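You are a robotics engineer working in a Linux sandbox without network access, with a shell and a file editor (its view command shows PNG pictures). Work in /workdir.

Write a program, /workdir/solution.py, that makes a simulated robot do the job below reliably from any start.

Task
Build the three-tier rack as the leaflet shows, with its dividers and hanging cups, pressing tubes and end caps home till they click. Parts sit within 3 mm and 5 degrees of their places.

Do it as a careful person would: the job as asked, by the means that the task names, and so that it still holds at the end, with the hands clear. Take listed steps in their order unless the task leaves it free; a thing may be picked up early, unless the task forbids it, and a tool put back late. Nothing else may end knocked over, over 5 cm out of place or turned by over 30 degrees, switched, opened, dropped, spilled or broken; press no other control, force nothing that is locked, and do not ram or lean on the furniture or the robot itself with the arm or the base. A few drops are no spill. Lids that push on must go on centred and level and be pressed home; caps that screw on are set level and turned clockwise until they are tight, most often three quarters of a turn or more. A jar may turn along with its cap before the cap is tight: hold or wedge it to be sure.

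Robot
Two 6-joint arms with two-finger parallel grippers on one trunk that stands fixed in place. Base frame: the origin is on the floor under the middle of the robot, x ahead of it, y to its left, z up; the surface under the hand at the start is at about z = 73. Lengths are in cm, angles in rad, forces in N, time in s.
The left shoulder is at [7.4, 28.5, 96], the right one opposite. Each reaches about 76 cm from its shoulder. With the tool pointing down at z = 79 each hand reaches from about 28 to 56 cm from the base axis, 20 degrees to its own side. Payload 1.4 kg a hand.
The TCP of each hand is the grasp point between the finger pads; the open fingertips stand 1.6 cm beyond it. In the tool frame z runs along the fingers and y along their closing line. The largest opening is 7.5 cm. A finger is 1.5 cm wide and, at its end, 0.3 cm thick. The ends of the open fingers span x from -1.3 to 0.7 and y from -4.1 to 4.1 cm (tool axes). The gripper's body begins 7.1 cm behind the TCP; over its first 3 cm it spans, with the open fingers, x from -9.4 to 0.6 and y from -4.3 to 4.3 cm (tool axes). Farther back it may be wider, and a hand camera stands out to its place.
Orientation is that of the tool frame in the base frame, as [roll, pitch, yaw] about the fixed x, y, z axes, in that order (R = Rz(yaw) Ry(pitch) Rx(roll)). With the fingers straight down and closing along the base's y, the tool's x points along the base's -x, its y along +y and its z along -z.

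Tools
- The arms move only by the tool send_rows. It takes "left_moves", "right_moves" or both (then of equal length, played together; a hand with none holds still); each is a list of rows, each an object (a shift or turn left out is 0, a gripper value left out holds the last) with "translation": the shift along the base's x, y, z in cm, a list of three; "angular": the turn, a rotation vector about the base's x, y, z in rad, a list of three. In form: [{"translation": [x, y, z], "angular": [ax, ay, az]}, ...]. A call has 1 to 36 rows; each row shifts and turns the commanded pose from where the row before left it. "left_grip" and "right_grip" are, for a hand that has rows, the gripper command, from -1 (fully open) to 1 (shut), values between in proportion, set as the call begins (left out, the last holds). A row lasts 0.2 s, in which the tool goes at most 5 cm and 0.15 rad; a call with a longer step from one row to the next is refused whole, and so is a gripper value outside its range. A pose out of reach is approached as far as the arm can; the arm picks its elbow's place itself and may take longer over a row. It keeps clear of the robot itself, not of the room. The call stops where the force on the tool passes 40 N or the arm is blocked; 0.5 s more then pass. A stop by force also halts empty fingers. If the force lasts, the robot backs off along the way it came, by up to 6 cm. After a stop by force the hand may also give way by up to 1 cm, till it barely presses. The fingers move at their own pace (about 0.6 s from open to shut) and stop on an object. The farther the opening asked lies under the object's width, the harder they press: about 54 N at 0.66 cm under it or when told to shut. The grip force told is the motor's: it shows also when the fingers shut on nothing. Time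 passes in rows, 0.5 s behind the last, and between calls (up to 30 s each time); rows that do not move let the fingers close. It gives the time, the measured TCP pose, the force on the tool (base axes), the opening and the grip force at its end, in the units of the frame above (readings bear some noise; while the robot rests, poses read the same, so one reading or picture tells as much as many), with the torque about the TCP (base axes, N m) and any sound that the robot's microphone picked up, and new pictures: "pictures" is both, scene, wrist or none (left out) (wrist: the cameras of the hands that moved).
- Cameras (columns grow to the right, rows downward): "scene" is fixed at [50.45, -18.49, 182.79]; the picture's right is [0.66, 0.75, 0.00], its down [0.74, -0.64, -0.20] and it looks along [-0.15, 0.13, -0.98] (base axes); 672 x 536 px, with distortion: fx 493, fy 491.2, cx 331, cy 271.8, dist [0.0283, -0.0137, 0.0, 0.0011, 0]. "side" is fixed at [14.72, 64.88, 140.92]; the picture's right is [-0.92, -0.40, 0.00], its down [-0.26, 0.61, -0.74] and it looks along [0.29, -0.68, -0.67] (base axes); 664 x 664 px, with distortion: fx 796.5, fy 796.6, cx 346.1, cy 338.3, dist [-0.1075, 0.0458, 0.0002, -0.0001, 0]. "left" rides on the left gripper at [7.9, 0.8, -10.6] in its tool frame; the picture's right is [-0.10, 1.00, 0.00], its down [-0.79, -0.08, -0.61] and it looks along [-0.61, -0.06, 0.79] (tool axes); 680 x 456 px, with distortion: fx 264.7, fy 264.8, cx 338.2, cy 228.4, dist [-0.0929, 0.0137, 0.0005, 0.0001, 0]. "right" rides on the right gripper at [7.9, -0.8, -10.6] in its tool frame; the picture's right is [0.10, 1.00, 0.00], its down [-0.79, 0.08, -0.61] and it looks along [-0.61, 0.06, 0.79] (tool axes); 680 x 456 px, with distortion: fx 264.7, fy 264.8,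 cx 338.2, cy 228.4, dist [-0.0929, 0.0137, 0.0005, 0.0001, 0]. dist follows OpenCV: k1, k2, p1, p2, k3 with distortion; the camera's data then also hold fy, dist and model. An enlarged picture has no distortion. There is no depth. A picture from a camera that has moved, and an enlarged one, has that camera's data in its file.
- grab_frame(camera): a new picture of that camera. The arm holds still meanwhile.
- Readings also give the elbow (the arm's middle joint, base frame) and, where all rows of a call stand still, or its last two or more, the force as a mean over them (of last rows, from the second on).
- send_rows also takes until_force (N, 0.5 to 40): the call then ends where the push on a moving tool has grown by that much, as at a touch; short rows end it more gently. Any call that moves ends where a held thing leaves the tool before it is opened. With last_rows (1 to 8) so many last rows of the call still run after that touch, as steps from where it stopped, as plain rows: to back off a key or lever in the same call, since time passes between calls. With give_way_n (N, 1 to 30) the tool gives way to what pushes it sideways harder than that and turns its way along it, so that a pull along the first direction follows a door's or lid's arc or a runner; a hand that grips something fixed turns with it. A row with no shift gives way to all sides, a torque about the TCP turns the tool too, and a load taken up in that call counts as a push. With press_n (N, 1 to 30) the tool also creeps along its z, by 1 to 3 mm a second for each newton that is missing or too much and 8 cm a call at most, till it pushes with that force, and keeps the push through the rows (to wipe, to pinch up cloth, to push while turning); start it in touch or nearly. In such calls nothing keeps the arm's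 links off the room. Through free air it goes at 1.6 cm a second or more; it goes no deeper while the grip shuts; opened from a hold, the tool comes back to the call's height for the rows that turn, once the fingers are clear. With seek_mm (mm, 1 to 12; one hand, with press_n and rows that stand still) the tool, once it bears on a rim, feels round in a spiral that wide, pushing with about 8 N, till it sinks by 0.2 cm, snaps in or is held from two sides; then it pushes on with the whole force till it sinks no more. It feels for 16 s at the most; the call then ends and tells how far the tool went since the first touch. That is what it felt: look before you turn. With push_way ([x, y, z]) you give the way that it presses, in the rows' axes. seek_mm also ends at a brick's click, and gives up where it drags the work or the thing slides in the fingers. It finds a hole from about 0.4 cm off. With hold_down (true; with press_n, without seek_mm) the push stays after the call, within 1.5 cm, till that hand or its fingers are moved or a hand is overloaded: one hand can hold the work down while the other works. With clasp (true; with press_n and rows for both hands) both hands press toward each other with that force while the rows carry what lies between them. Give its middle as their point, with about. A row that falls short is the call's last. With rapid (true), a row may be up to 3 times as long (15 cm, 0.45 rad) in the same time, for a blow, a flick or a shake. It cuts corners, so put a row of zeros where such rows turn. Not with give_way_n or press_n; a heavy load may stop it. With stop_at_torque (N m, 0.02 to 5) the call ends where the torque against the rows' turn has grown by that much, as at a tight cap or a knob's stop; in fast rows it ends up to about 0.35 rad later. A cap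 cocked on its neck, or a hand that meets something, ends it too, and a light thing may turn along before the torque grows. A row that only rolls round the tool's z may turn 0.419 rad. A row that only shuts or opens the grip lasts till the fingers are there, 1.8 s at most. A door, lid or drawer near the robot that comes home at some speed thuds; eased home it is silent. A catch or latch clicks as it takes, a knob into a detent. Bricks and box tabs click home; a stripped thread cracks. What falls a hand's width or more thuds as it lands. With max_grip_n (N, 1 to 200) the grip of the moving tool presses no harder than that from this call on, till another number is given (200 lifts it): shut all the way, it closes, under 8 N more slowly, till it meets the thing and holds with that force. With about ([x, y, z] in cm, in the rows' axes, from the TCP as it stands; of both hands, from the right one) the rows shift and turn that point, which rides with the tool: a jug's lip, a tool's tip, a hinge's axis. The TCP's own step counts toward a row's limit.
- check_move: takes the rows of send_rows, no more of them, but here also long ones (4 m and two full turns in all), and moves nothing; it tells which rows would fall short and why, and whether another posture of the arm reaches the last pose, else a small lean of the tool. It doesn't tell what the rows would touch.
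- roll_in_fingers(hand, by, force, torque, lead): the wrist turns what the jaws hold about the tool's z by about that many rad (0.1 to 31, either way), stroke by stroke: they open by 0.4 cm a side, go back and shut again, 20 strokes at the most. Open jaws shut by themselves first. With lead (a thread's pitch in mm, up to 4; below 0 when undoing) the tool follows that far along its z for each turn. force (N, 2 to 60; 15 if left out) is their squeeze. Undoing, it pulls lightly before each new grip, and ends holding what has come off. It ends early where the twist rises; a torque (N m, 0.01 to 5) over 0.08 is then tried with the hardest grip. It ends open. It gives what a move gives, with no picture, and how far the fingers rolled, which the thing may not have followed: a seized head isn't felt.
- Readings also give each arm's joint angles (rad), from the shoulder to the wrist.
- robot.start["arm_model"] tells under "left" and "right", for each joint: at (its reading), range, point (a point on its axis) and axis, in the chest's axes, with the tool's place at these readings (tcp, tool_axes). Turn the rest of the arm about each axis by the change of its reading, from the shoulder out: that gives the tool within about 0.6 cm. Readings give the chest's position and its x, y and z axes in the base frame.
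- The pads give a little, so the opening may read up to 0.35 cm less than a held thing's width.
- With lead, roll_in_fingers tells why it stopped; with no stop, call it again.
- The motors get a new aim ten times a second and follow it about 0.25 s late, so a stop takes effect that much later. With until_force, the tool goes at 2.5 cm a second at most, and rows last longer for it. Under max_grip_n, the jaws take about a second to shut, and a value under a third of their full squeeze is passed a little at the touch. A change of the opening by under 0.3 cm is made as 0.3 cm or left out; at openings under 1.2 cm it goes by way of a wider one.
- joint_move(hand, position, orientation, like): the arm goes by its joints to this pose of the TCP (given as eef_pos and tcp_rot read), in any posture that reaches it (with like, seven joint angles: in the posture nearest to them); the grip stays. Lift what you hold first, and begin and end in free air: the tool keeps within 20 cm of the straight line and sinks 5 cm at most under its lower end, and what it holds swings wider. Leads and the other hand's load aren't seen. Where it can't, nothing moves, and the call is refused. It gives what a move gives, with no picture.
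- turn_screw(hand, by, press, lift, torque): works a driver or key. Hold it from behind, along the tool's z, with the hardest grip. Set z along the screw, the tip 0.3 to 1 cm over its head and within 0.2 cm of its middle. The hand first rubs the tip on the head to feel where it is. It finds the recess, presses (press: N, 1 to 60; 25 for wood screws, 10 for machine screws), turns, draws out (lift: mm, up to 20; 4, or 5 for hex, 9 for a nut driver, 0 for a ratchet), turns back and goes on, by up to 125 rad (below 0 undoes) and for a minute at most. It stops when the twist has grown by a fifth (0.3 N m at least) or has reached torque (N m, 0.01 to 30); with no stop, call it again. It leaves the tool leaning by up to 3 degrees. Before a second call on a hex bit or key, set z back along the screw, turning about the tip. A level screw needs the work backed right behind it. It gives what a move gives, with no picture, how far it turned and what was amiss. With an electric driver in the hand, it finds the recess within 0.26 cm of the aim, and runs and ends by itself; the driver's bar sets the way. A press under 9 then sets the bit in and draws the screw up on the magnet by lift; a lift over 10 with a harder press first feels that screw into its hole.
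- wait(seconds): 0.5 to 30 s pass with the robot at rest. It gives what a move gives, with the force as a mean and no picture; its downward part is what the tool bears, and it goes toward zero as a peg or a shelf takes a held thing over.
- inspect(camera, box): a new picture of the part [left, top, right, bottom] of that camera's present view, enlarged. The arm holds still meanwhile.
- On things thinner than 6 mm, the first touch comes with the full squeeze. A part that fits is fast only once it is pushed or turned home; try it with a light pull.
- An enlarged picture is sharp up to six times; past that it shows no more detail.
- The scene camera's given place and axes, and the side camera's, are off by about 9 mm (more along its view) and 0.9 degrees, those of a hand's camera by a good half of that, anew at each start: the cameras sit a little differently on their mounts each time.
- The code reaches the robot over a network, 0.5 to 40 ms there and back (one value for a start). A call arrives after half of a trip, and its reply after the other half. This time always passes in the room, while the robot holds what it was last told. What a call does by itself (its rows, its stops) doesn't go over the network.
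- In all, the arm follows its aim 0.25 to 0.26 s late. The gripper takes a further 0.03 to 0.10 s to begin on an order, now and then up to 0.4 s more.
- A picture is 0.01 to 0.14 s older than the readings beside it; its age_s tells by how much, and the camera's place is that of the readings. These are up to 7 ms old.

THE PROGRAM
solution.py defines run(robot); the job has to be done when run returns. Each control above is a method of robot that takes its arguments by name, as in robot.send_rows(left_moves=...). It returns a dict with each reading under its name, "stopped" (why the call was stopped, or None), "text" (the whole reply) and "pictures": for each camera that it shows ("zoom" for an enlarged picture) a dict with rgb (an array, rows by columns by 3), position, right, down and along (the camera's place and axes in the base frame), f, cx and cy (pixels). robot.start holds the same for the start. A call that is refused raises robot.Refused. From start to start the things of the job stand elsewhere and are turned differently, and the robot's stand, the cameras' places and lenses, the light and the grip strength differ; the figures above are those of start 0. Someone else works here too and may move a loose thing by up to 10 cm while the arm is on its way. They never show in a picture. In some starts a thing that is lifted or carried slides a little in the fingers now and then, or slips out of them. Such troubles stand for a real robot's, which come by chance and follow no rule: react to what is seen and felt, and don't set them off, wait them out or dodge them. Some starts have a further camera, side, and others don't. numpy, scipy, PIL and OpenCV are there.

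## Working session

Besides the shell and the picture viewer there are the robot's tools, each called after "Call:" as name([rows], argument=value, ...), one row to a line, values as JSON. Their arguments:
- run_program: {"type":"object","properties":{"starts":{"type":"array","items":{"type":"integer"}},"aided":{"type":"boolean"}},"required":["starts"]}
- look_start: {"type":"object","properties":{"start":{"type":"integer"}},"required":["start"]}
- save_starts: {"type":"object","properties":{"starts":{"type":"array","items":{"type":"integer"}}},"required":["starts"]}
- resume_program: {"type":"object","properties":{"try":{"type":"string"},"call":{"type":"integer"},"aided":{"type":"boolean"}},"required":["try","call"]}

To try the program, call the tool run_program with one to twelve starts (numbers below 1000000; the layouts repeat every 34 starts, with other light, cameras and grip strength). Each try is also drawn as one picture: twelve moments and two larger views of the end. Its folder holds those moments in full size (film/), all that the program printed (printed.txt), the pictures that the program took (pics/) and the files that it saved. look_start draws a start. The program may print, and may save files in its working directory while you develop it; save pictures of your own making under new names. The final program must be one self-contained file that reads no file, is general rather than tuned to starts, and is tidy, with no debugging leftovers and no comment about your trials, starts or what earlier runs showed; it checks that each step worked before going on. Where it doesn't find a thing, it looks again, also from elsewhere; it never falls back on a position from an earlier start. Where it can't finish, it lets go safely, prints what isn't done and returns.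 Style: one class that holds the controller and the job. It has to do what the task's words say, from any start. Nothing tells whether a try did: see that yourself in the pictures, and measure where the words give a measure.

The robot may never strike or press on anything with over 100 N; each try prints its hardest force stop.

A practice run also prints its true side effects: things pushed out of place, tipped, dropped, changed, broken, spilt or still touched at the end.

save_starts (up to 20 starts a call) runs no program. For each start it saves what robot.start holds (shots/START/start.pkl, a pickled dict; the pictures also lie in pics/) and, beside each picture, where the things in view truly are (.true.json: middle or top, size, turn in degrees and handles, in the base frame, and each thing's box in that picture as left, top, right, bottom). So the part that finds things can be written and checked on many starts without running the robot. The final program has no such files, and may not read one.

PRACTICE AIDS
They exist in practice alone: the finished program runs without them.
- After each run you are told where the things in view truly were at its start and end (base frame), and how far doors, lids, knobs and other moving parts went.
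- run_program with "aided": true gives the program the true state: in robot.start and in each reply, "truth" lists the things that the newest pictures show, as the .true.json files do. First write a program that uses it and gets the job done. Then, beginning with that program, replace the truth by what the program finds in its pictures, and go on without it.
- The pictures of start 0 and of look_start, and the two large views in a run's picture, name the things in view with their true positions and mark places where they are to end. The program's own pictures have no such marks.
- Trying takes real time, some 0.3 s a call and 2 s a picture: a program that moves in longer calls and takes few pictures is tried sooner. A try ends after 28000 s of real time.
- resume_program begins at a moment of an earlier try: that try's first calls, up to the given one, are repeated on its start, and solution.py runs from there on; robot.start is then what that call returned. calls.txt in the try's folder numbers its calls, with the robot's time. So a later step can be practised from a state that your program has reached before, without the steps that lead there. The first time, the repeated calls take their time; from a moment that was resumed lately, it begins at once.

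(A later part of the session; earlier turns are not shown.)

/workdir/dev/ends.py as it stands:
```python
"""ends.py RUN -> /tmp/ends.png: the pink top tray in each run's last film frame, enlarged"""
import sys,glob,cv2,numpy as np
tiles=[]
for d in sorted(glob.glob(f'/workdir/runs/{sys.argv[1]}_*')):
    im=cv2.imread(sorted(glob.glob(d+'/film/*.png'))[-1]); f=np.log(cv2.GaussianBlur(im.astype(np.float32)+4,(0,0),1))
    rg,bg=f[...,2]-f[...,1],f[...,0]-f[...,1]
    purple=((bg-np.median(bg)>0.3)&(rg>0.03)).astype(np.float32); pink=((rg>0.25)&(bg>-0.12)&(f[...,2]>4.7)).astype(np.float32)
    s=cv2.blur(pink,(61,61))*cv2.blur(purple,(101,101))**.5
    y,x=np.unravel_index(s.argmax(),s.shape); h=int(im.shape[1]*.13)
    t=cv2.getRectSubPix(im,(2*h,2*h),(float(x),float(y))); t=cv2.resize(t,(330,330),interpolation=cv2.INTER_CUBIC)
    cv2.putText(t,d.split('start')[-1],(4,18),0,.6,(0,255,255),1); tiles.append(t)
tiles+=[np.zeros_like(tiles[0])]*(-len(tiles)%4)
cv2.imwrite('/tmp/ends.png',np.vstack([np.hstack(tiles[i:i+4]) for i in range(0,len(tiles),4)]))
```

View /tmp/ends.png

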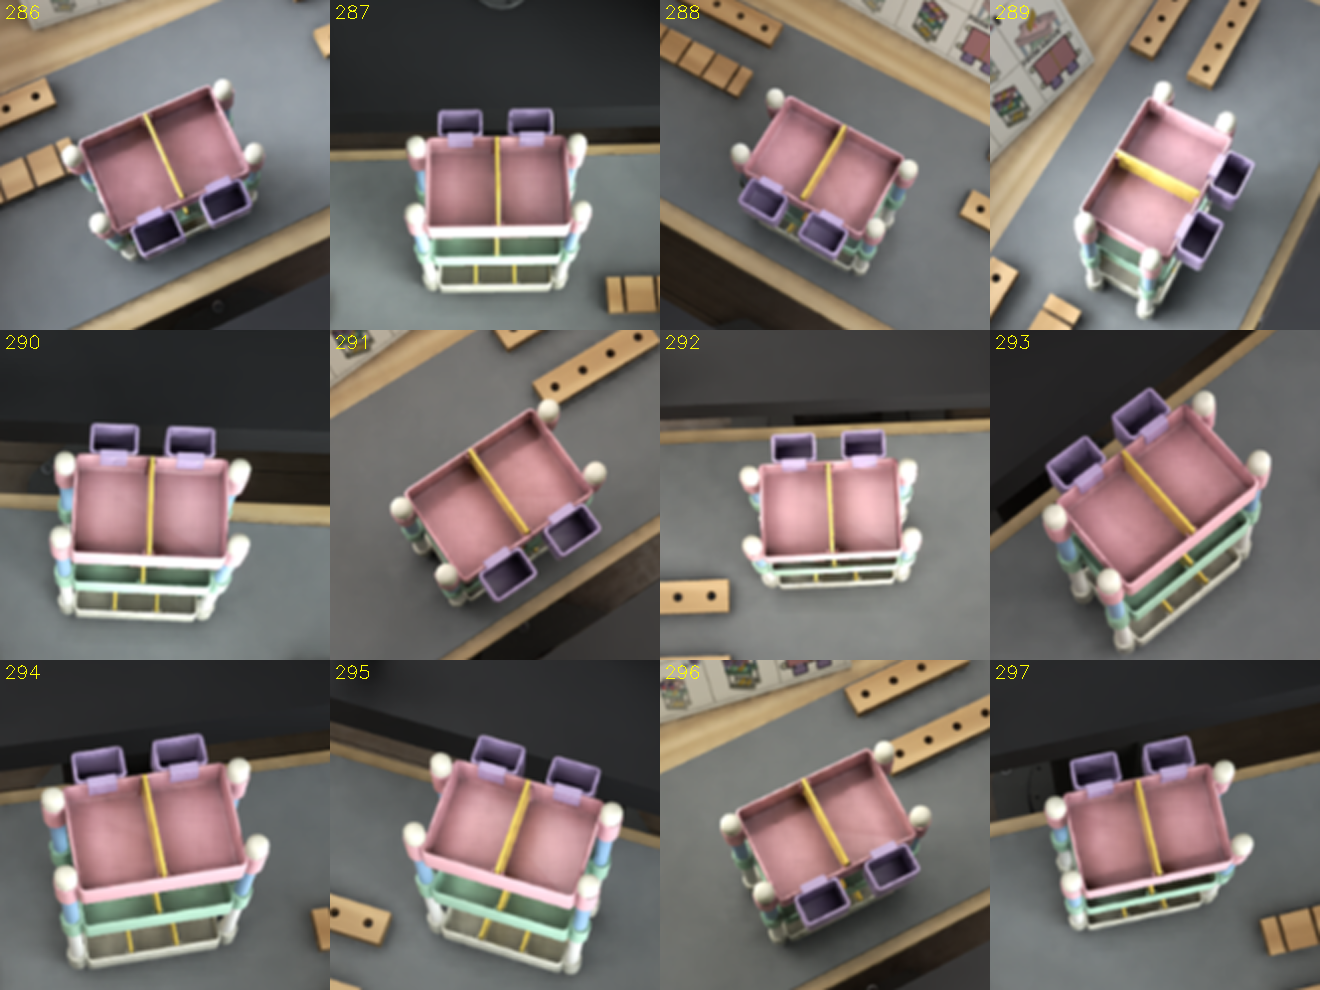

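Call:
run_program(starts=[298,299,300,301,302,303,304,305,306,307,308])

```text
start 298: the program ran to its end; ended at 1138 s after 824 calls; force stops 0; side effects: none; picture: runs/041_start298/film.png
truly, at the start (base frame, cm): cream rack tray middle [49.0, -4.0, 75.4], turned -91.0 degrees; green rack tray middle [24.5, 30.3, 75.4], turned -106.0 degrees; pink rack tray middle [26.5, -30.0, 75.4], turned -90.0 degrees; yellow tray divider middle [40.5, 34.9, 76.2], turned -90.0 degrees; yellow tray divider middle [40.5, 30.3, 76.2], turned -90.0 degrees; yellow tray divider middle [40.5, 25.7, 76.2], turned -90.0 degrees; yellow tray divider middle [40.5, 21.1, 76.2], turned -90.0 degrees; purple hanging cup middle [22.6, 2.3, 76.0], turned 144.0 degrees; purple hanging cup middle [26.4, -7.3, 76.0], turned 121.0 degrees; long white tube middle [51.0, 34.9, 80.2], turned -90.0 degrees; long white tube middle [51.0, 30.3, 80.2], turned -90.0 degrees; long white tube middle [51.0, 25.7, 80.2], turned -90.0 degrees; long white tube middle [51.0, 21.1, 80.2], turned -90.0 degrees; short blue tube middle [51.0, -23.1, 79.0], turned -90.0 degrees; short blue tube middle [51.0, -27.7, 79.0], turned -90.0 degrees; short blue tube middle [51.0, -32.3, 79.0], turned -90.0 degrees
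truly, at the end (base frame, cm): cream rack tray middle [33.4, 0.3, 75.4], turned -87.0 degrees; green rack tray middle [33.4, 0.3, 89.0], turned 93.0 degrees; pink rack tray middle [33.4, 0.3, 100.1], turned 93.0 degrees; yellow tray divider middle [33.4, 0.3, 100.7], turned -87.0 degrees; yellow tray divider middle [33.4, 0.4, 89.6], turned -87.0 degrees; yellow tray divider middle [33.5, -2.3, 76.0], turned -87.0 degrees; yellow tray divider middle [33.2, 3.0, 76.0], turned -87.0 degrees; purple hanging cup middle [26.7, -4.0, 99.7], turned -87.0 degrees; purple hanging cup middle [26.2, 3.9, 99.7], turned -87.0 degrees; long white tube middle [28.9, 9.0, 82.1], turned -177.0 degrees; long white tube middle [36.9, 9.5, 82.1], turned 106.0 degrees; long white tube middle [29.9, -8.8, 82.1], turned 124.0 degrees; long white tube middle [37.9, -8.4, 82.1], turned 123.0 degrees; short blue tube middle [36.9, 9.5, 94.4], turned 34.0 degrees; short blue tube middle [28.9, 9.0, 94.4], turned 17.0 degrees; short blue tube middle [37.8, -8.4, 94.4], turned -12.0 degrees

start 299: the program ran to its end; ended at 1059 s after 805 calls; force stops 0; side effects: none; picture: runs/041_start299/film.png
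truly, at the start (base frame, cm): cream rack tray middle [50.9, -14.8, 75.4], turned -39.0 degrees; green rack tray middle [35.7, 19.4, 75.4], turned -108.0 degrees; pink rack tray middle [36.9, -45.4, 75.4], turned 86.0 degrees; yellow tray divider middle [52.0, 26.0, 76.2], turned -91.0 degrees; yellow tray divider middle [52.0, 21.4, 76.2], turned -91.0 degrees; yellow tray divider middle [51.9, 16.8, 76.2], turned -91.0 degrees; yellow tray divider middle [51.9, 12.2, 76.2], turned -91.0 degrees; purple hanging cup middle [30.7, -0.1, 76.0], turned -153.0 degrees; purple hanging cup middle [31.7, -16.3, 76.0], turned -101.0 degrees; long white tube middle [62.5, 25.9, 80.2], turned -91.0 degrees; long white tube middle [62.5, 21.3, 80.2], turned -91.0 degrees; long white tube middle [62.4, 16.7, 80.2], turned -91.0 degrees; long white tube middle [62.4, 12.1, 80.2], turned -91.0 degrees; short blue tube middle [61.9, -32.1, 79.0], turned -91.0 degrees; short blue tube middle [61.9, -36.7, 79.0], turned -91.0 degrees; short blue tube middle [61.8, -41.3, 79.0], turned -91.0 degrees
truly, at the end (base frame, cm): cream rack tray middle [37.6, -4.7, 75.4], turned -89.0 degrees; green rack tray middle [37.6, -4.7, 89.0], turned -89.0 degrees; pink rack tray middle [37.6, -4.7, 100.1], turned 91.0 degrees; yellow tray divider middle [37.6, -4.8, 100.7], turned -89.0 degrees; yellow tray divider middle [37.6, -4.7, 89.6], turned -89.0 degrees; yellow tray divider middle [37.5, -2.0, 76.0], turned -89.0 degrees; yellow tray divider middle [37.6, -7.5, 76.0], turned -89.0 degrees; purple hanging cup middle [30.8, -9.0, 99.7], turned -89.0 degrees; purple hanging cup middle [30.6, -0.8, 99.7], turned -89.0 degrees; long white tube middle [33.5, 4.1, 82.1], turned 167.0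 degrees; long white tube middle [41.5, 4.3, 82.1], turned 135.0 degrees; long white tube middle [33.8, -13.8, 82.1], turned 151.0 degrees; long white tube middle [41.8, -13.6, 82.1], turned -163.0 degrees; short blue tube middle [41.5, 4.3, 94.4], turned -14.0 degrees; short blue tube middle [33.5, 4.1, 94.4], turned -29.0 degrees; short blue tube middle [41.8, -13.6, 94.4], turned -74.0 degrees

start 300: the program ran to its end; ended at 1065 s after 765 calls; force stops 0; side effects: none; picture: runs/041_start300/film.png
truly, at the start (base frame, cm): cream rack tray middle [45.8, 15.5, 75.4], turned 13.0 degrees; green rack tray middle [26.1, 38.6, 75.4], turned -90.0 degrees; pink rack tray middle [27.4, -26.6, 75.4], turned 90.0 degrees; yellow tray divider middle [40.1, 45.6, 76.2], turned -90.0 degrees; yellow tray divider middle [40.1, 41.0, 76.2], turned -90.0 degrees; yellow tray divider middle [40.2, 36.4, 76.2], turned -90.0 degrees; yellow tray divider middle [40.2, 31.8, 76.2], turned -90.0 degrees; purple hanging cup middle [19.6, 17.8, 76.0], turned 86.0 degrees; purple hanging cup middle [26.3, -2.0, 76.0], turned -92.0 degrees; long white tube middle [50.6, 45.7, 80.2], turned -90.0 degrees; long white tube middle [50.6, 41.1, 80.2], turned -90.0 degrees; long white tube middle [50.7, 36.5, 80.2], turned -90.0 degrees; long white tube middle [50.7, 31.9, 80.2], turned -90.0 degrees; short blue tube middle [51.1, -12.3, 79.0], turned -90.0 degrees; short blue tube middle [51.1, -16.9, 79.0], turned -90.0 degrees; short blue tube middle [51.1, -21.5, 79.0], turned -90.0 degrees
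truly, at the end (base frame, cm): cream rack tray middle [32.2, 3.9, 75.4], turned 91.0 degrees; green rack tray middle [32.2, 3.9, 89.0], turned -89.0 degrees; pink rack tray middle [32.2, 3.9, 100.1], turned 91.0 degrees; yellow tray divider middle [32.3, 3.9, 100.7], turned -89.0 degrees; yellow tray divider middle [32.3, 3.9, 89.6], turned -89.0 degrees; yellow tray divider middle [32.3, 1.2, 76.0], turned -89.0 degrees; yellow tray divider middle [32.2, 6.6, 76.0], turned -89.0 degrees; purple hanging cup middle [25.4, -0.2, 99.7], turned -89.0 degrees; purple hanging cup middle [25.3, 7.8, 99.7], turned -89.0 degrees; long white tube middle [28.1, 12.8, 82.1], turned -179.0 degrees; long white tube middle [36.1, 12.9, 82.1], turned 106.0 degrees; long white tube middle [28.4, -5.1, 82.1], turned 106.0 degrees; long white tube middle [36.4, -5.0, 82.1], turned 106.0 degrees; short blue tube middle [36.1, 12.9, 94.4], turned -90.0 degrees; short blue tube middle [28.1, 12.8, 94.4], turned 30.0 degrees; short blue tube middle [36.4, -5.0, 94.4], turned -30.0 degrees

start 301: the program ran to its end; ended at 1026 s after 807 calls; force stops 0; side effects: none; picture: runs/041_start301/film.png
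truly, at the start (base frame, cm): cream rack tray middle [42.3, -21.6, 75.4], turned 177.0 degrees; green rack tray middle [26.5, 18.0, 75.4], turned -90.0 degrees; pink rack tray middle [29.7, -47.3, 75.4], turned 90.0 degrees; yellow tray divider middle [40.5, 24.9, 76.2], turned -90.0 degrees; yellow tray divider middle [40.5, 20.3, 76.2], turned -90.0 degrees; yellow tray divider middle [40.5, 15.7, 76.2], turned -90.0 degrees; yellow tray divider middle [40.5, 11.1, 76.2], turned -90.0 degrees; purple hanging cup middle [20.4, -16.2, 76.0], turned -11.0 degrees; purple hanging cup middle [23.5, -25.6, 76.0], turned -17.0 degrees; long white tube middle [51.0, 24.9, 80.2], turned -90.0 degrees; long white tube middle [51.0, 20.3, 80.2], turned -90.0 degrees; long white tube middle [51.0, 15.7, 80.2], turned -90.0 degrees; long white tube middle [51.0, 11.1, 80.2], turned -90.0 degrees; short blue tube middle [51.0, -33.1, 79.0], turned -90.0 degrees; short blue tube middle [51.0, -37.7, 79.0], turned -90.0 degrees; short blue tube middle [51.0, -42.3, 79.0], turned -90.0 degrees
truly, at the end (base frame, cm): cream rack tray middle [33.6, -5.9, 75.4], turned 89.0 degrees; green rack tray middle [33.6, -5.9, 89.0], turned -91.0 degrees; pink rack tray middle [33.6, -5.9, 100.1], turned 89.0 degrees; yellow tray divider middle [33.6, -5.9, 100.7], turned -91.0 degrees; yellow tray divider middle [33.6, -5.9, 89.6], turned -91.0 degrees; yellow tray divider middle [33.6, -3.3, 76.0], turned -91.0 degrees; yellow tray divider middle [33.6, -8.7, 76.0], turned -91.0 degrees; purple hanging cup middle [26.7, -1.9, 99.7], turned -91.0 degrees; purple hanging cup middle [26.6, -9.8, 99.7], turned -91.0 degrees; long white tube middle [29.7, 3.0, 82.1], turned 149.0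 degrees; long white tube middle [37.7, 3.0, 82.1], turned -121.0 degrees; long white tube middle [29.5, -14.9, 82.1], turned -91.0 degrees; long white tube middle [37.5, -14.9, 82.1], turned 149.0 degrees; short blue tube middle [37.7, 3.0, 94.4], turned 14.0 degrees; short blue tube middle [29.7, 3.1, 94.4], turned 15.0 degrees; short blue tube middle [37.5, -14.9, 94.4], turned 30.0 degrees

start 302: the program ran to its end; ended at 1141 s after 843 calls; force stops 0; side effects: none; picture: runs/041_start302/film.png
truly, at the start (base frame, cm): cream rack tray middle [45.5, -7.4, 75.4], turned -17.0 degrees; green rack tray middle [27.1, 23.9, 75.4], turned 94.0 degrees; pink rack tray middle [28.3, -39.1, 75.4], turned 104.0 degrees; yellow tray divider middle [41.5, 28.9, 76.2], turned -90.0 degrees; yellow tray divider middle [41.5, 24.3, 76.2], turned -90.0 degrees; yellow tray divider middle [41.5, 19.7, 76.2], turned -90.0 degrees; yellow tray divider middle [41.5, 15.1, 76.2], turned -90.0 degrees; purple hanging cup middle [23.2, 4.3, 76.0], turned -2.0 degrees; purple hanging cup middle [27.3, -6.4, 76.0], turned 8.0 degrees; long white tube middle [52.0, 28.9, 80.2], turned -90.0 degrees; long white tube middle [52.0, 24.3, 80.2], turned -90.0 degrees; long white tube middle [52.0, 19.7, 80.2], turned -90.0 degrees; long white tube middle [52.0, 15.1, 80.2], turned -90.0 degrees; short blue tube middle [52.0, -29.1, 79.0], turned -90.0 degrees; short blue tube middle [52.0, -33.7, 79.0], turned -90.0 degrees; short blue tube middle [52.0, -38.3, 79.0], turned -90.0 degrees
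truly, at the end (base frame, cm): cream rack tray middle [34.7, -1.9, 75.4], turned -90.0 degrees; green rack tray middle [34.6, -1.9, 89.0], turned 90.0 degrees; pink rack tray middle [34.6, -1.9, 100.1], turned 90.0 degrees; yellow tray divider middle [34.6, -1.9, 100.7], turned -90.0 degrees; yellow tray divider middle [34.7, -1.9, 89.6], turned -90.0 degrees; yellow tray divider middle [34.7, 0.8, 76.0], turned -90.0 degrees; yellow tray divider middle [34.6, -4.6, 76.0], turned -90.0 degrees; purple hanging cup middle [27.7, 2.1, 99.7], turned -90.0 degrees; purple hanging cup middle [27.7, -5.9, 99.7], turned -90.0 degrees; long white tube middle [30.7, 7.1, 82.1], turned 135.0 degrees; long white tube middle [38.7, 7.1, 82.1], turned -120.0 degrees; long white tube middle [30.6, -10.8, 82.1], turned -120.0 degrees; long white tube middle [38.6, -10.8, 82.1], turned -60.0 degrees; short blue tube middle [38.6, 7.0, 94.4], turned 30.0 degrees; short blue tube middle [30.6, 7.0, 94.4], turned 15.0 degrees; short blue tube middle [38.6, -10.9, 94.4], turned -14.0 degrees

start 303: the program ran to its end; ended at 960 s after 731 calls; force stops 0; side effects: none; picture: runs/041_start303/film.png
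truly, at the start (base frame, cm): cream rack tray middle [41.4, -8.3, 75.4], turned 46.0 degrees; green rack tray middle [26.5, 23.0, 75.4], turned -90.0 degrees; pink rack tray middle [26.5, -35.0, 75.4], turned -90.0 degrees; yellow tray divider middle [40.5, 29.9, 76.2], turned -90.0 degrees; yellow tray divider middle [40.5, 25.3, 76.2], turned -90.0 degrees; yellow tray divider middle [40.5, 20.7, 76.2], turned -90.0 degrees; yellow tray divider middle [40.5, 16.1, 76.2], turned -90.0 degrees; purple hanging cup middle [53.0, 7.0, 76.0], turned -158.0 degrees; purple hanging cup middle [23.8, -16.9, 76.0], turned -96.0 degrees; long white tube middle [51.0, 29.9, 80.2], turned -90.0 degrees; long white tube middle [51.0, 25.3, 80.2], turned -90.0 degrees; long white tube middle [51.0, 20.7, 80.2], turned -90.0 degrees; long white tube middle [51.0, 16.1, 80.2], turned -90.0 degrees; short blue tube middle [51.0, -28.1, 79.0], turned -90.0 degrees; short blue tube middle [51.0, -32.7, 79.0], turned -90.0 degrees; short blue tube middle [51.0, -37.3, 79.0], turned -90.0 degrees
truly, at the end (base frame, cm): cream rack tray middle [33.6, -0.9, 75.4], turned 90.0 degrees; green rack tray middle [33.6, -0.9, 89.0], turned -90.0 degrees; pink rack tray middle [33.6, -0.9, 100.1], turned 90.0 degrees; yellow tray divider middle [33.6, -0.9, 100.7], turned -90.0 degrees; yellow tray divider middle [33.6, -0.9, 89.6], turned -90.0 degrees; yellow tray divider middle [33.6, -3.6, 76.0], turned -90.0 degrees; yellow tray divider middle [33.6, 1.7, 76.0], turned -90.0 degrees; purple hanging cup middle [26.7, 3.2, 99.7], turned -90.0 degrees; purple hanging cup middle [26.7, -4.9, 99.7], turned -90.0 degrees; long white tube middle [29.6, 8.0, 82.1], turned 180.0 degrees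; long white tube middle [37.6, 8.0, 82.1], turned -120.0 degrees; long white tube middle [29.6, -9.9, 82.1], turned -105.0 degrees; long white tube middle [37.6, -9.9, 82.1], turned -60.0 degrees; short blue tube middle [37.6, 8.0, 94.4], turned 30.0 degrees; short blue tube middle [29.6, 8.0, 94.4], turned 15.0 degrees; short blue tube middle [37.6, -9.9, 94.4], turned -15.0 degrees

start 304: the program ran to its end; ended at 1048 s after 800 calls; force stops 0; side effects: none; picture: runs/041_start304/film.png
truly, at the start (base frame, cm): cream rack tray middle [43.9, 11.5, 75.4], turned 9.0 degrees; green rack tray middle [26.9, 38.2, 75.4], turned -89.0 degrees; pink rack tray middle [27.5, -19.8, 75.4], turned -89.0 degrees; yellow tray divider middle [40.8, 45.2, 76.2], turned -89.0 degrees; yellow tray divider middle [40.9, 40.6, 76.2], turned -89.0 degrees; yellow tray divider middle [40.9, 36.0, 76.2], turned -89.0 degrees; yellow tray divider middle [41.0, 31.4, 76.2], turned -89.0 degrees; purple hanging cup middle [25.9, 12.4, 76.0], turned -88.0 degrees; purple hanging cup middle [42.1, -3.4, 76.0], turned -34.0 degrees; long white tube middle [51.3, 45.3, 80.2], turned -89.0 degrees; long white tube middle [51.4, 40.7, 80.2], turned -89.0 degrees; long white tube middle [51.4, 36.1, 80.2], turned -89.0 degrees; long white tube middle [51.5, 31.5, 80.2], turned -89.0 degrees; short blue tube middle [52.0, -12.7, 79.0], turned -89.0 degrees; short blue tube middle [52.0, -17.3, 79.0], turned -89.0 degrees; short blue tube middle [52.1, -21.9, 79.0], turned -89.0 degrees
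truly, at the end (base frame, cm): cream rack tray middle [34.1, 4.7, 75.4], turned 88.0 degrees; green rack tray middle [34.1, 4.7, 89.0], turned 88.0 degrees; pink rack tray middle [34.0, 4.7, 100.1], turned -91.0 degrees; yellow tray divider middle [34.0, 4.7, 100.7], turned -92.0 degrees; yellow tray divider middle [34.1, 4.8, 89.6], turned -92.0 degrees; yellow tray divider middle [34.2, 7.4, 76.0], turned -92.0 degrees; yellow tray divider middle [34.0, 2.0, 76.0], turned -92.0 degrees; purple hanging cup middle [27.0, 0.9, 99.7], turned -91.0 degrees; purple hanging cup middle [27.2, 9.0, 99.7], turned -91.0 degrees; long white tube middle [30.3, 13.8, 82.1], turned 149.0 degrees; long white tube middle [38.3, 13.6, 82.1], turned 88.0 degrees; long white tube middle [29.8, -4.1, 82.1], turned 73.0 degrees; long white tube middle [37.8, -4.3, 82.1], turned 88.0 degrees; short blue tube middle [38.3, 13.6, 94.4], turned -91.0 degrees; short blue tube middle [30.3, 13.8, 94.4], turned 29.0 degrees; short blue tube middle [37.8, -4.3, 94.4], turned -16.0 degrees

start 305: the program ran to its end; ended at 1048 s after 799 calls; force stops 0; side effects: none; picture: runs/041_start305/film.png
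truly, at the start (base frame, cm): cream rack tray middle [53.9, 7.1, 75.4], turned -117.0 degrees; green rack tray middle [32.1, 34.6, 75.4], turned -94.0 degrees; pink rack tray middle [37.4, -29.3, 75.4], turned -94.0 degrees; yellow tray divider middle [50.4, 39.4, 76.2], turned -90.0 degrees; yellow tray divider middle [50.4, 34.8, 76.2], turned -90.0 degrees; yellow tray divider middle [50.4, 30.2, 76.2], turned -90.0 degrees; yellow tray divider middle [50.3, 25.6, 76.2], turned -90.0 degrees; purple hanging cup middle [36.0, 14.2, 76.0], turned -60.0 degrees; purple hanging cup middle [31.8, -0.5, 76.0], turned 42.0 degrees; long white tube middle [60.9, 39.4, 80.2], turned -90.0 degrees; long white tube middle [60.9, 34.8, 80.2], turned -90.0 degrees; long white tube middle [60.9, 30.2, 80.2], turned -90.0 degrees; long white tube middle [60.8, 25.6, 80.2], turned -90.0 degrees; short blue tube middle [60.7, -18.6, 79.0], turned -90.0 degrees; short blue tube middle [60.7, -23.2, 79.0], turned -90.0 degrees; short blue tube middle [60.7, -27.8, 79.0], turned -90.0 degrees
truly, at the end (base frame, cm): cream rack tray middle [36.9, -0.3, 75.4], turned -91.0 degrees; green rack tray middle [36.9, -0.3, 89.0], turned -91.0 degrees; pink rack tray middle [36.9, -0.3, 100.1], turned -91.0 degrees; yellow tray divider middle [37.0, -0.3, 100.7], turned -91.0 degrees; yellow tray divider middle [36.9, -0.3, 89.6], turned -91.0 degrees; yellow tray divider middle [36.8, -3.1, 76.0], turned -91.0 degrees; yellow tray divider middle [37.0, 2.4, 76.0], turned -91.0 degrees; purple hanging cup middle [30.0, 3.7, 99.7], turned -91.0 degrees; purple hanging cup middle [30.0, -4.2, 99.7], turned -91.0 degrees; long white tube middle [33.0, 8.7, 82.1], turned 179.0 degrees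; long white tube middle [41.0, 8.6, 82.1], turned 149.0 degrees; long white tube middle [32.8, -9.2, 82.1], turned 149.0 degrees; long white tube middle [40.8, -9.3, 82.1], turned 149.0 degrees; short blue tube middle [41.0, 8.6, 94.4], turned -61.0 degrees; short blue tube middle [33.0, 8.7, 94.4], turned -32.0 degrees; short blue tube middle [40.8, -9.3, 94.4], turned -59.0 degrees

start 306: the program ran to its end; ended at 1111 s after 840 calls; force stops 0; side effects: none; picture: runs/041_start306/film.png
truly, at the start (base frame, cm): cream rack tray middle [40.4, -12.4, 75.4], turned -42.0 degrees; green rack tray middle [24.6, 18.8, 75.4], turned 71.0 degrees; pink rack tray middle [27.0, -38.8, 75.4], turned 88.0 degrees; yellow tray divider middle [40.5, 29.9, 76.2], turned -90.0 degrees; yellow tray divider middle [40.5, 25.3, 76.2], turned -90.0 degrees; yellow tray divider middle [40.5, 20.7, 76.2], turned -90.0 degrees; yellow tray divider middle [40.5, 16.1, 76.2], turned -90.0 degrees; purple hanging cup middle [23.9, -1.9, 76.0], turned -170.0 degrees; purple hanging cup middle [18.7, -14.0, 76.0], turned -1.0 degrees; long white tube middle [51.0, 29.9, 80.2], turned -90.0 degrees; long white tube middle [51.0, 25.3, 80.2], turned -90.0 degrees; long white tube middle [51.0, 20.7, 80.2], turned -90.0 degrees; long white tube middle [51.0, 16.1, 80.2], turned -90.0 degrees; short blue tube middle [51.0, -28.1, 79.0], turned -90.0 degrees; short blue tube middle [51.0, -32.7, 79.0], turned -90.0 degrees; short blue tube middle [51.0, -37.3, 79.0], turned -90.0 degrees
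truly, at the end (base frame, cm): cream rack tray middle [33.3, -2.9, 75.4], turned -90.0 degrees; green rack tray middle [33.3, -2.9, 89.0], turned 90.0 degrees; pink rack tray middle [33.3, -2.9, 100.1], turned -90.0 degrees; yellow tray divider middle [33.4, -2.8, 100.7], turned -90.0 degrees; yellow tray divider middle [33.4, -2.8, 89.6], turned -90.0 degrees; yellow tray divider middle [33.4, -0.2, 76.0], turned -90.0 degrees; yellow tray divider middle [33.4, -5.6, 76.0], turned -90.0 degrees; purple hanging cup middle [26.5, 1.3, 99.7], turned -90.0 degrees; purple hanging cup middle [26.5, -6.9, 99.7], turned -90.0 degrees; long white tube middle [29.3, 6.1, 82.1], turned 135.0 degrees; long white tube middle [37.3, 6.1, 82.1], turned -120.0 degrees; long white tube middle [29.4, -11.8, 82.1], turned -120.0 degrees; long white tube middle [37.4, -11.8, 82.1], turned 135.0 degrees; short blue tube middle [37.3, 6.1, 94.4], turned 30.0 degrees; short blue tube middle [29.3, 6.1, 94.4], turned 15.0 degrees; short blue tube middle [37.3, -11.8, 94.4], turned -14.0 degrees

start 307: the program ran to its end; ended at 1131 s after 821 calls; force stops 0; side effects: none; picture: runs/041_start307/film.png
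truly, at the start (base frame, cm): cream rack tray middle [46.5, 3.0, 75.4], turned 78.0 degrees; green rack tray middle [26.5, 28.0, 75.4], turned -90.0 degrees; pink rack tray middle [27.8, -25.1, 75.4], turned -66.0 degrees; yellow tray divider middle [40.5, 34.9, 76.2], turned -90.0 degrees; yellow tray divider middle [40.5, 30.3, 76.2], turned -90.0 degrees; yellow tray divider middle [40.5, 25.7, 76.2], turned -90.0 degrees; yellow tray divider middle [40.5, 21.1, 76.2], turned -90.0 degrees; purple hanging cup middle [26.3, 11.5, 76.0], turned -85.0 degrees; purple hanging cup middle [29.8, -0.3, 76.0], turned 84.0 degrees; long white tube middle [51.0, 34.9, 80.2], turned -90.0 degrees; long white tube middle [51.0, 30.3, 80.2], turned -90.0 degrees; long white tube middle [51.0, 25.7, 80.2], turned -90.0 degrees; long white tube middle [51.0, 21.1, 80.2], turned -90.0 degrees; short blue tube middle [51.0, -23.1, 79.0], turned -90.0 degrees; short blue tube middle [51.0, -27.7, 79.0], turned -90.0 degrees; short blue tube middle [51.0, -32.3, 79.0], turned -90.0 degrees
truly, at the end (base frame, cm): cream rack tray middle [33.1, 0.4, 75.4], turned 90.0 degrees; green rack tray middle [33.1, 0.3, 89.0], turned 91.0 degrees; pink rack tray middle [33.1, 0.3, 100.1], turned -89.0 degrees; yellow tray divider middle [33.2, 0.3, 100.7], turned -89.0 degrees; yellow tray divider middle [33.1, 0.4, 89.6], turned -89.0 degrees; yellow tray divider middle [33.1, 3.1, 76.0], turned -89.0 degrees; yellow tray divider middle [33.1, -2.3, 76.0], turned -89.0 degrees; purple hanging cup middle [26.2, 4.3, 99.7], turned -89.0 degrees; purple hanging cup middle [26.3, -3.7, 99.7], turned -89.0 degrees; long white tube middle [29.0, 9.3, 82.1], turned 150.0 degrees; long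 white tube middle [37.0, 9.4, 82.1], turned 90.0 degrees; long white tube middle [29.1, -8.6, 82.1], turned 106.0 degrees; long white tube middle [37.1, -8.5, 82.1], turned -89.0 degrees; short blue tube middle [37.0, 9.3, 94.4], turned 31.0 degrees; short blue tube middle [29.0, 9.3, 94.4], turned 31.0 degrees; short blue tube middle [37.2, -8.6, 94.4], turned -14.0 degrees

start 308: the program ran to its end; ended at 1073 s after 821 calls; force stops 0; side effects: none; picture: runs/041_start308/film.png
truly, at the start (base frame, cm): cream rack tray middle [54.3, -17.0, 75.4], turned 75.0 degrees; green rack tray middle [41.5, 18.0, 75.4], turned -90.0 degrees; pink rack tray middle [41.5, -40.0, 75.4], turned -90.0 degrees; yellow tray divider middle [55.5, 24.9, 76.2], turned -90.0 degrees; yellow tray divider middle [55.5, 20.3, 76.2], turned -90.0 degrees; yellow tray divider middle [55.5, 15.7, 76.2], turned -90.0 degrees; yellow tray divider middle [55.5, 11.1, 76.2], turned -90.0 degrees; purple hanging cup middle [36.8, -14.0, 76.0], turned -76.0 degrees; purple hanging cup middle [35.7, -24.7, 76.0], turned 119.0 degrees; long white tube middle [66.0, 24.9, 80.2], turned -90.0 degrees; long white tube middle [66.0, 20.3, 80.2], turned -90.0 degrees; long white tube middle [66.0, 15.7, 80.2], turned -90.0 degrees; long white tube middle [66.0, 11.1, 80.2], turned -90.0 degrees; short blue tube middle [66.0, -33.1, 79.0], turned -90.0 degrees; short blue tube middle [66.0, -37.7, 79.0], turned -90.0 degrees; short blue tube middle [66.0, -42.3, 79.0], turned -90.0 degrees
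truly, at the end (base frame, cm): cream rack tray middle [41.2, -5.2, 75.4], turned 90.0 degrees; green rack tray middle [41.3, -5.2, 89.0], turned -90.0 degrees; pink rack tray middle [41.3, -5.2, 100.1], turned -90.0 degrees; yellow tray divider middle [41.3, -5.1, 100.7], turned -90.0 degrees; yellow tray divider middle [41.2, -5.1, 89.6], turned -90.0 degrees; yellow tray divider middle [41.3, -7.9, 76.0], turned -90.0 degrees; yellow tray divider middle [41.2, -2.5, 76.0], turned -90.0 degrees; purple hanging cup middle [34.4, -9.2, 99.7], turned -90.0 degrees; purple hanging cup middle [34.4, -1.2, 99.7], turned -90.0 degrees; long white tube middle [37.2, 3.8, 82.1], turned 180.0 degrees; long white tube middle [45.2, 3.8, 82.1], turned 164.0 degrees; long white tube middle [37.2, -14.1, 82.1], turned 165.0 degrees; long white tube middle [45.2, -14.1, 82.1], turned 165.0 degrees; short blue tube middle [45.3, 3.8, 94.4], turned -45.0 degrees; short blue tube middle [37.3, 3.8, 94.4], turned 31.0 degrees; short blue tube middle [45.3, -14.1, 94.4], turned -90.0 degrees
```

```bash
cd /workdir; echo "printed:"; cat runs/041_*/printed.txt; python3 dev/ends.py 041
```

```text
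printed:
```

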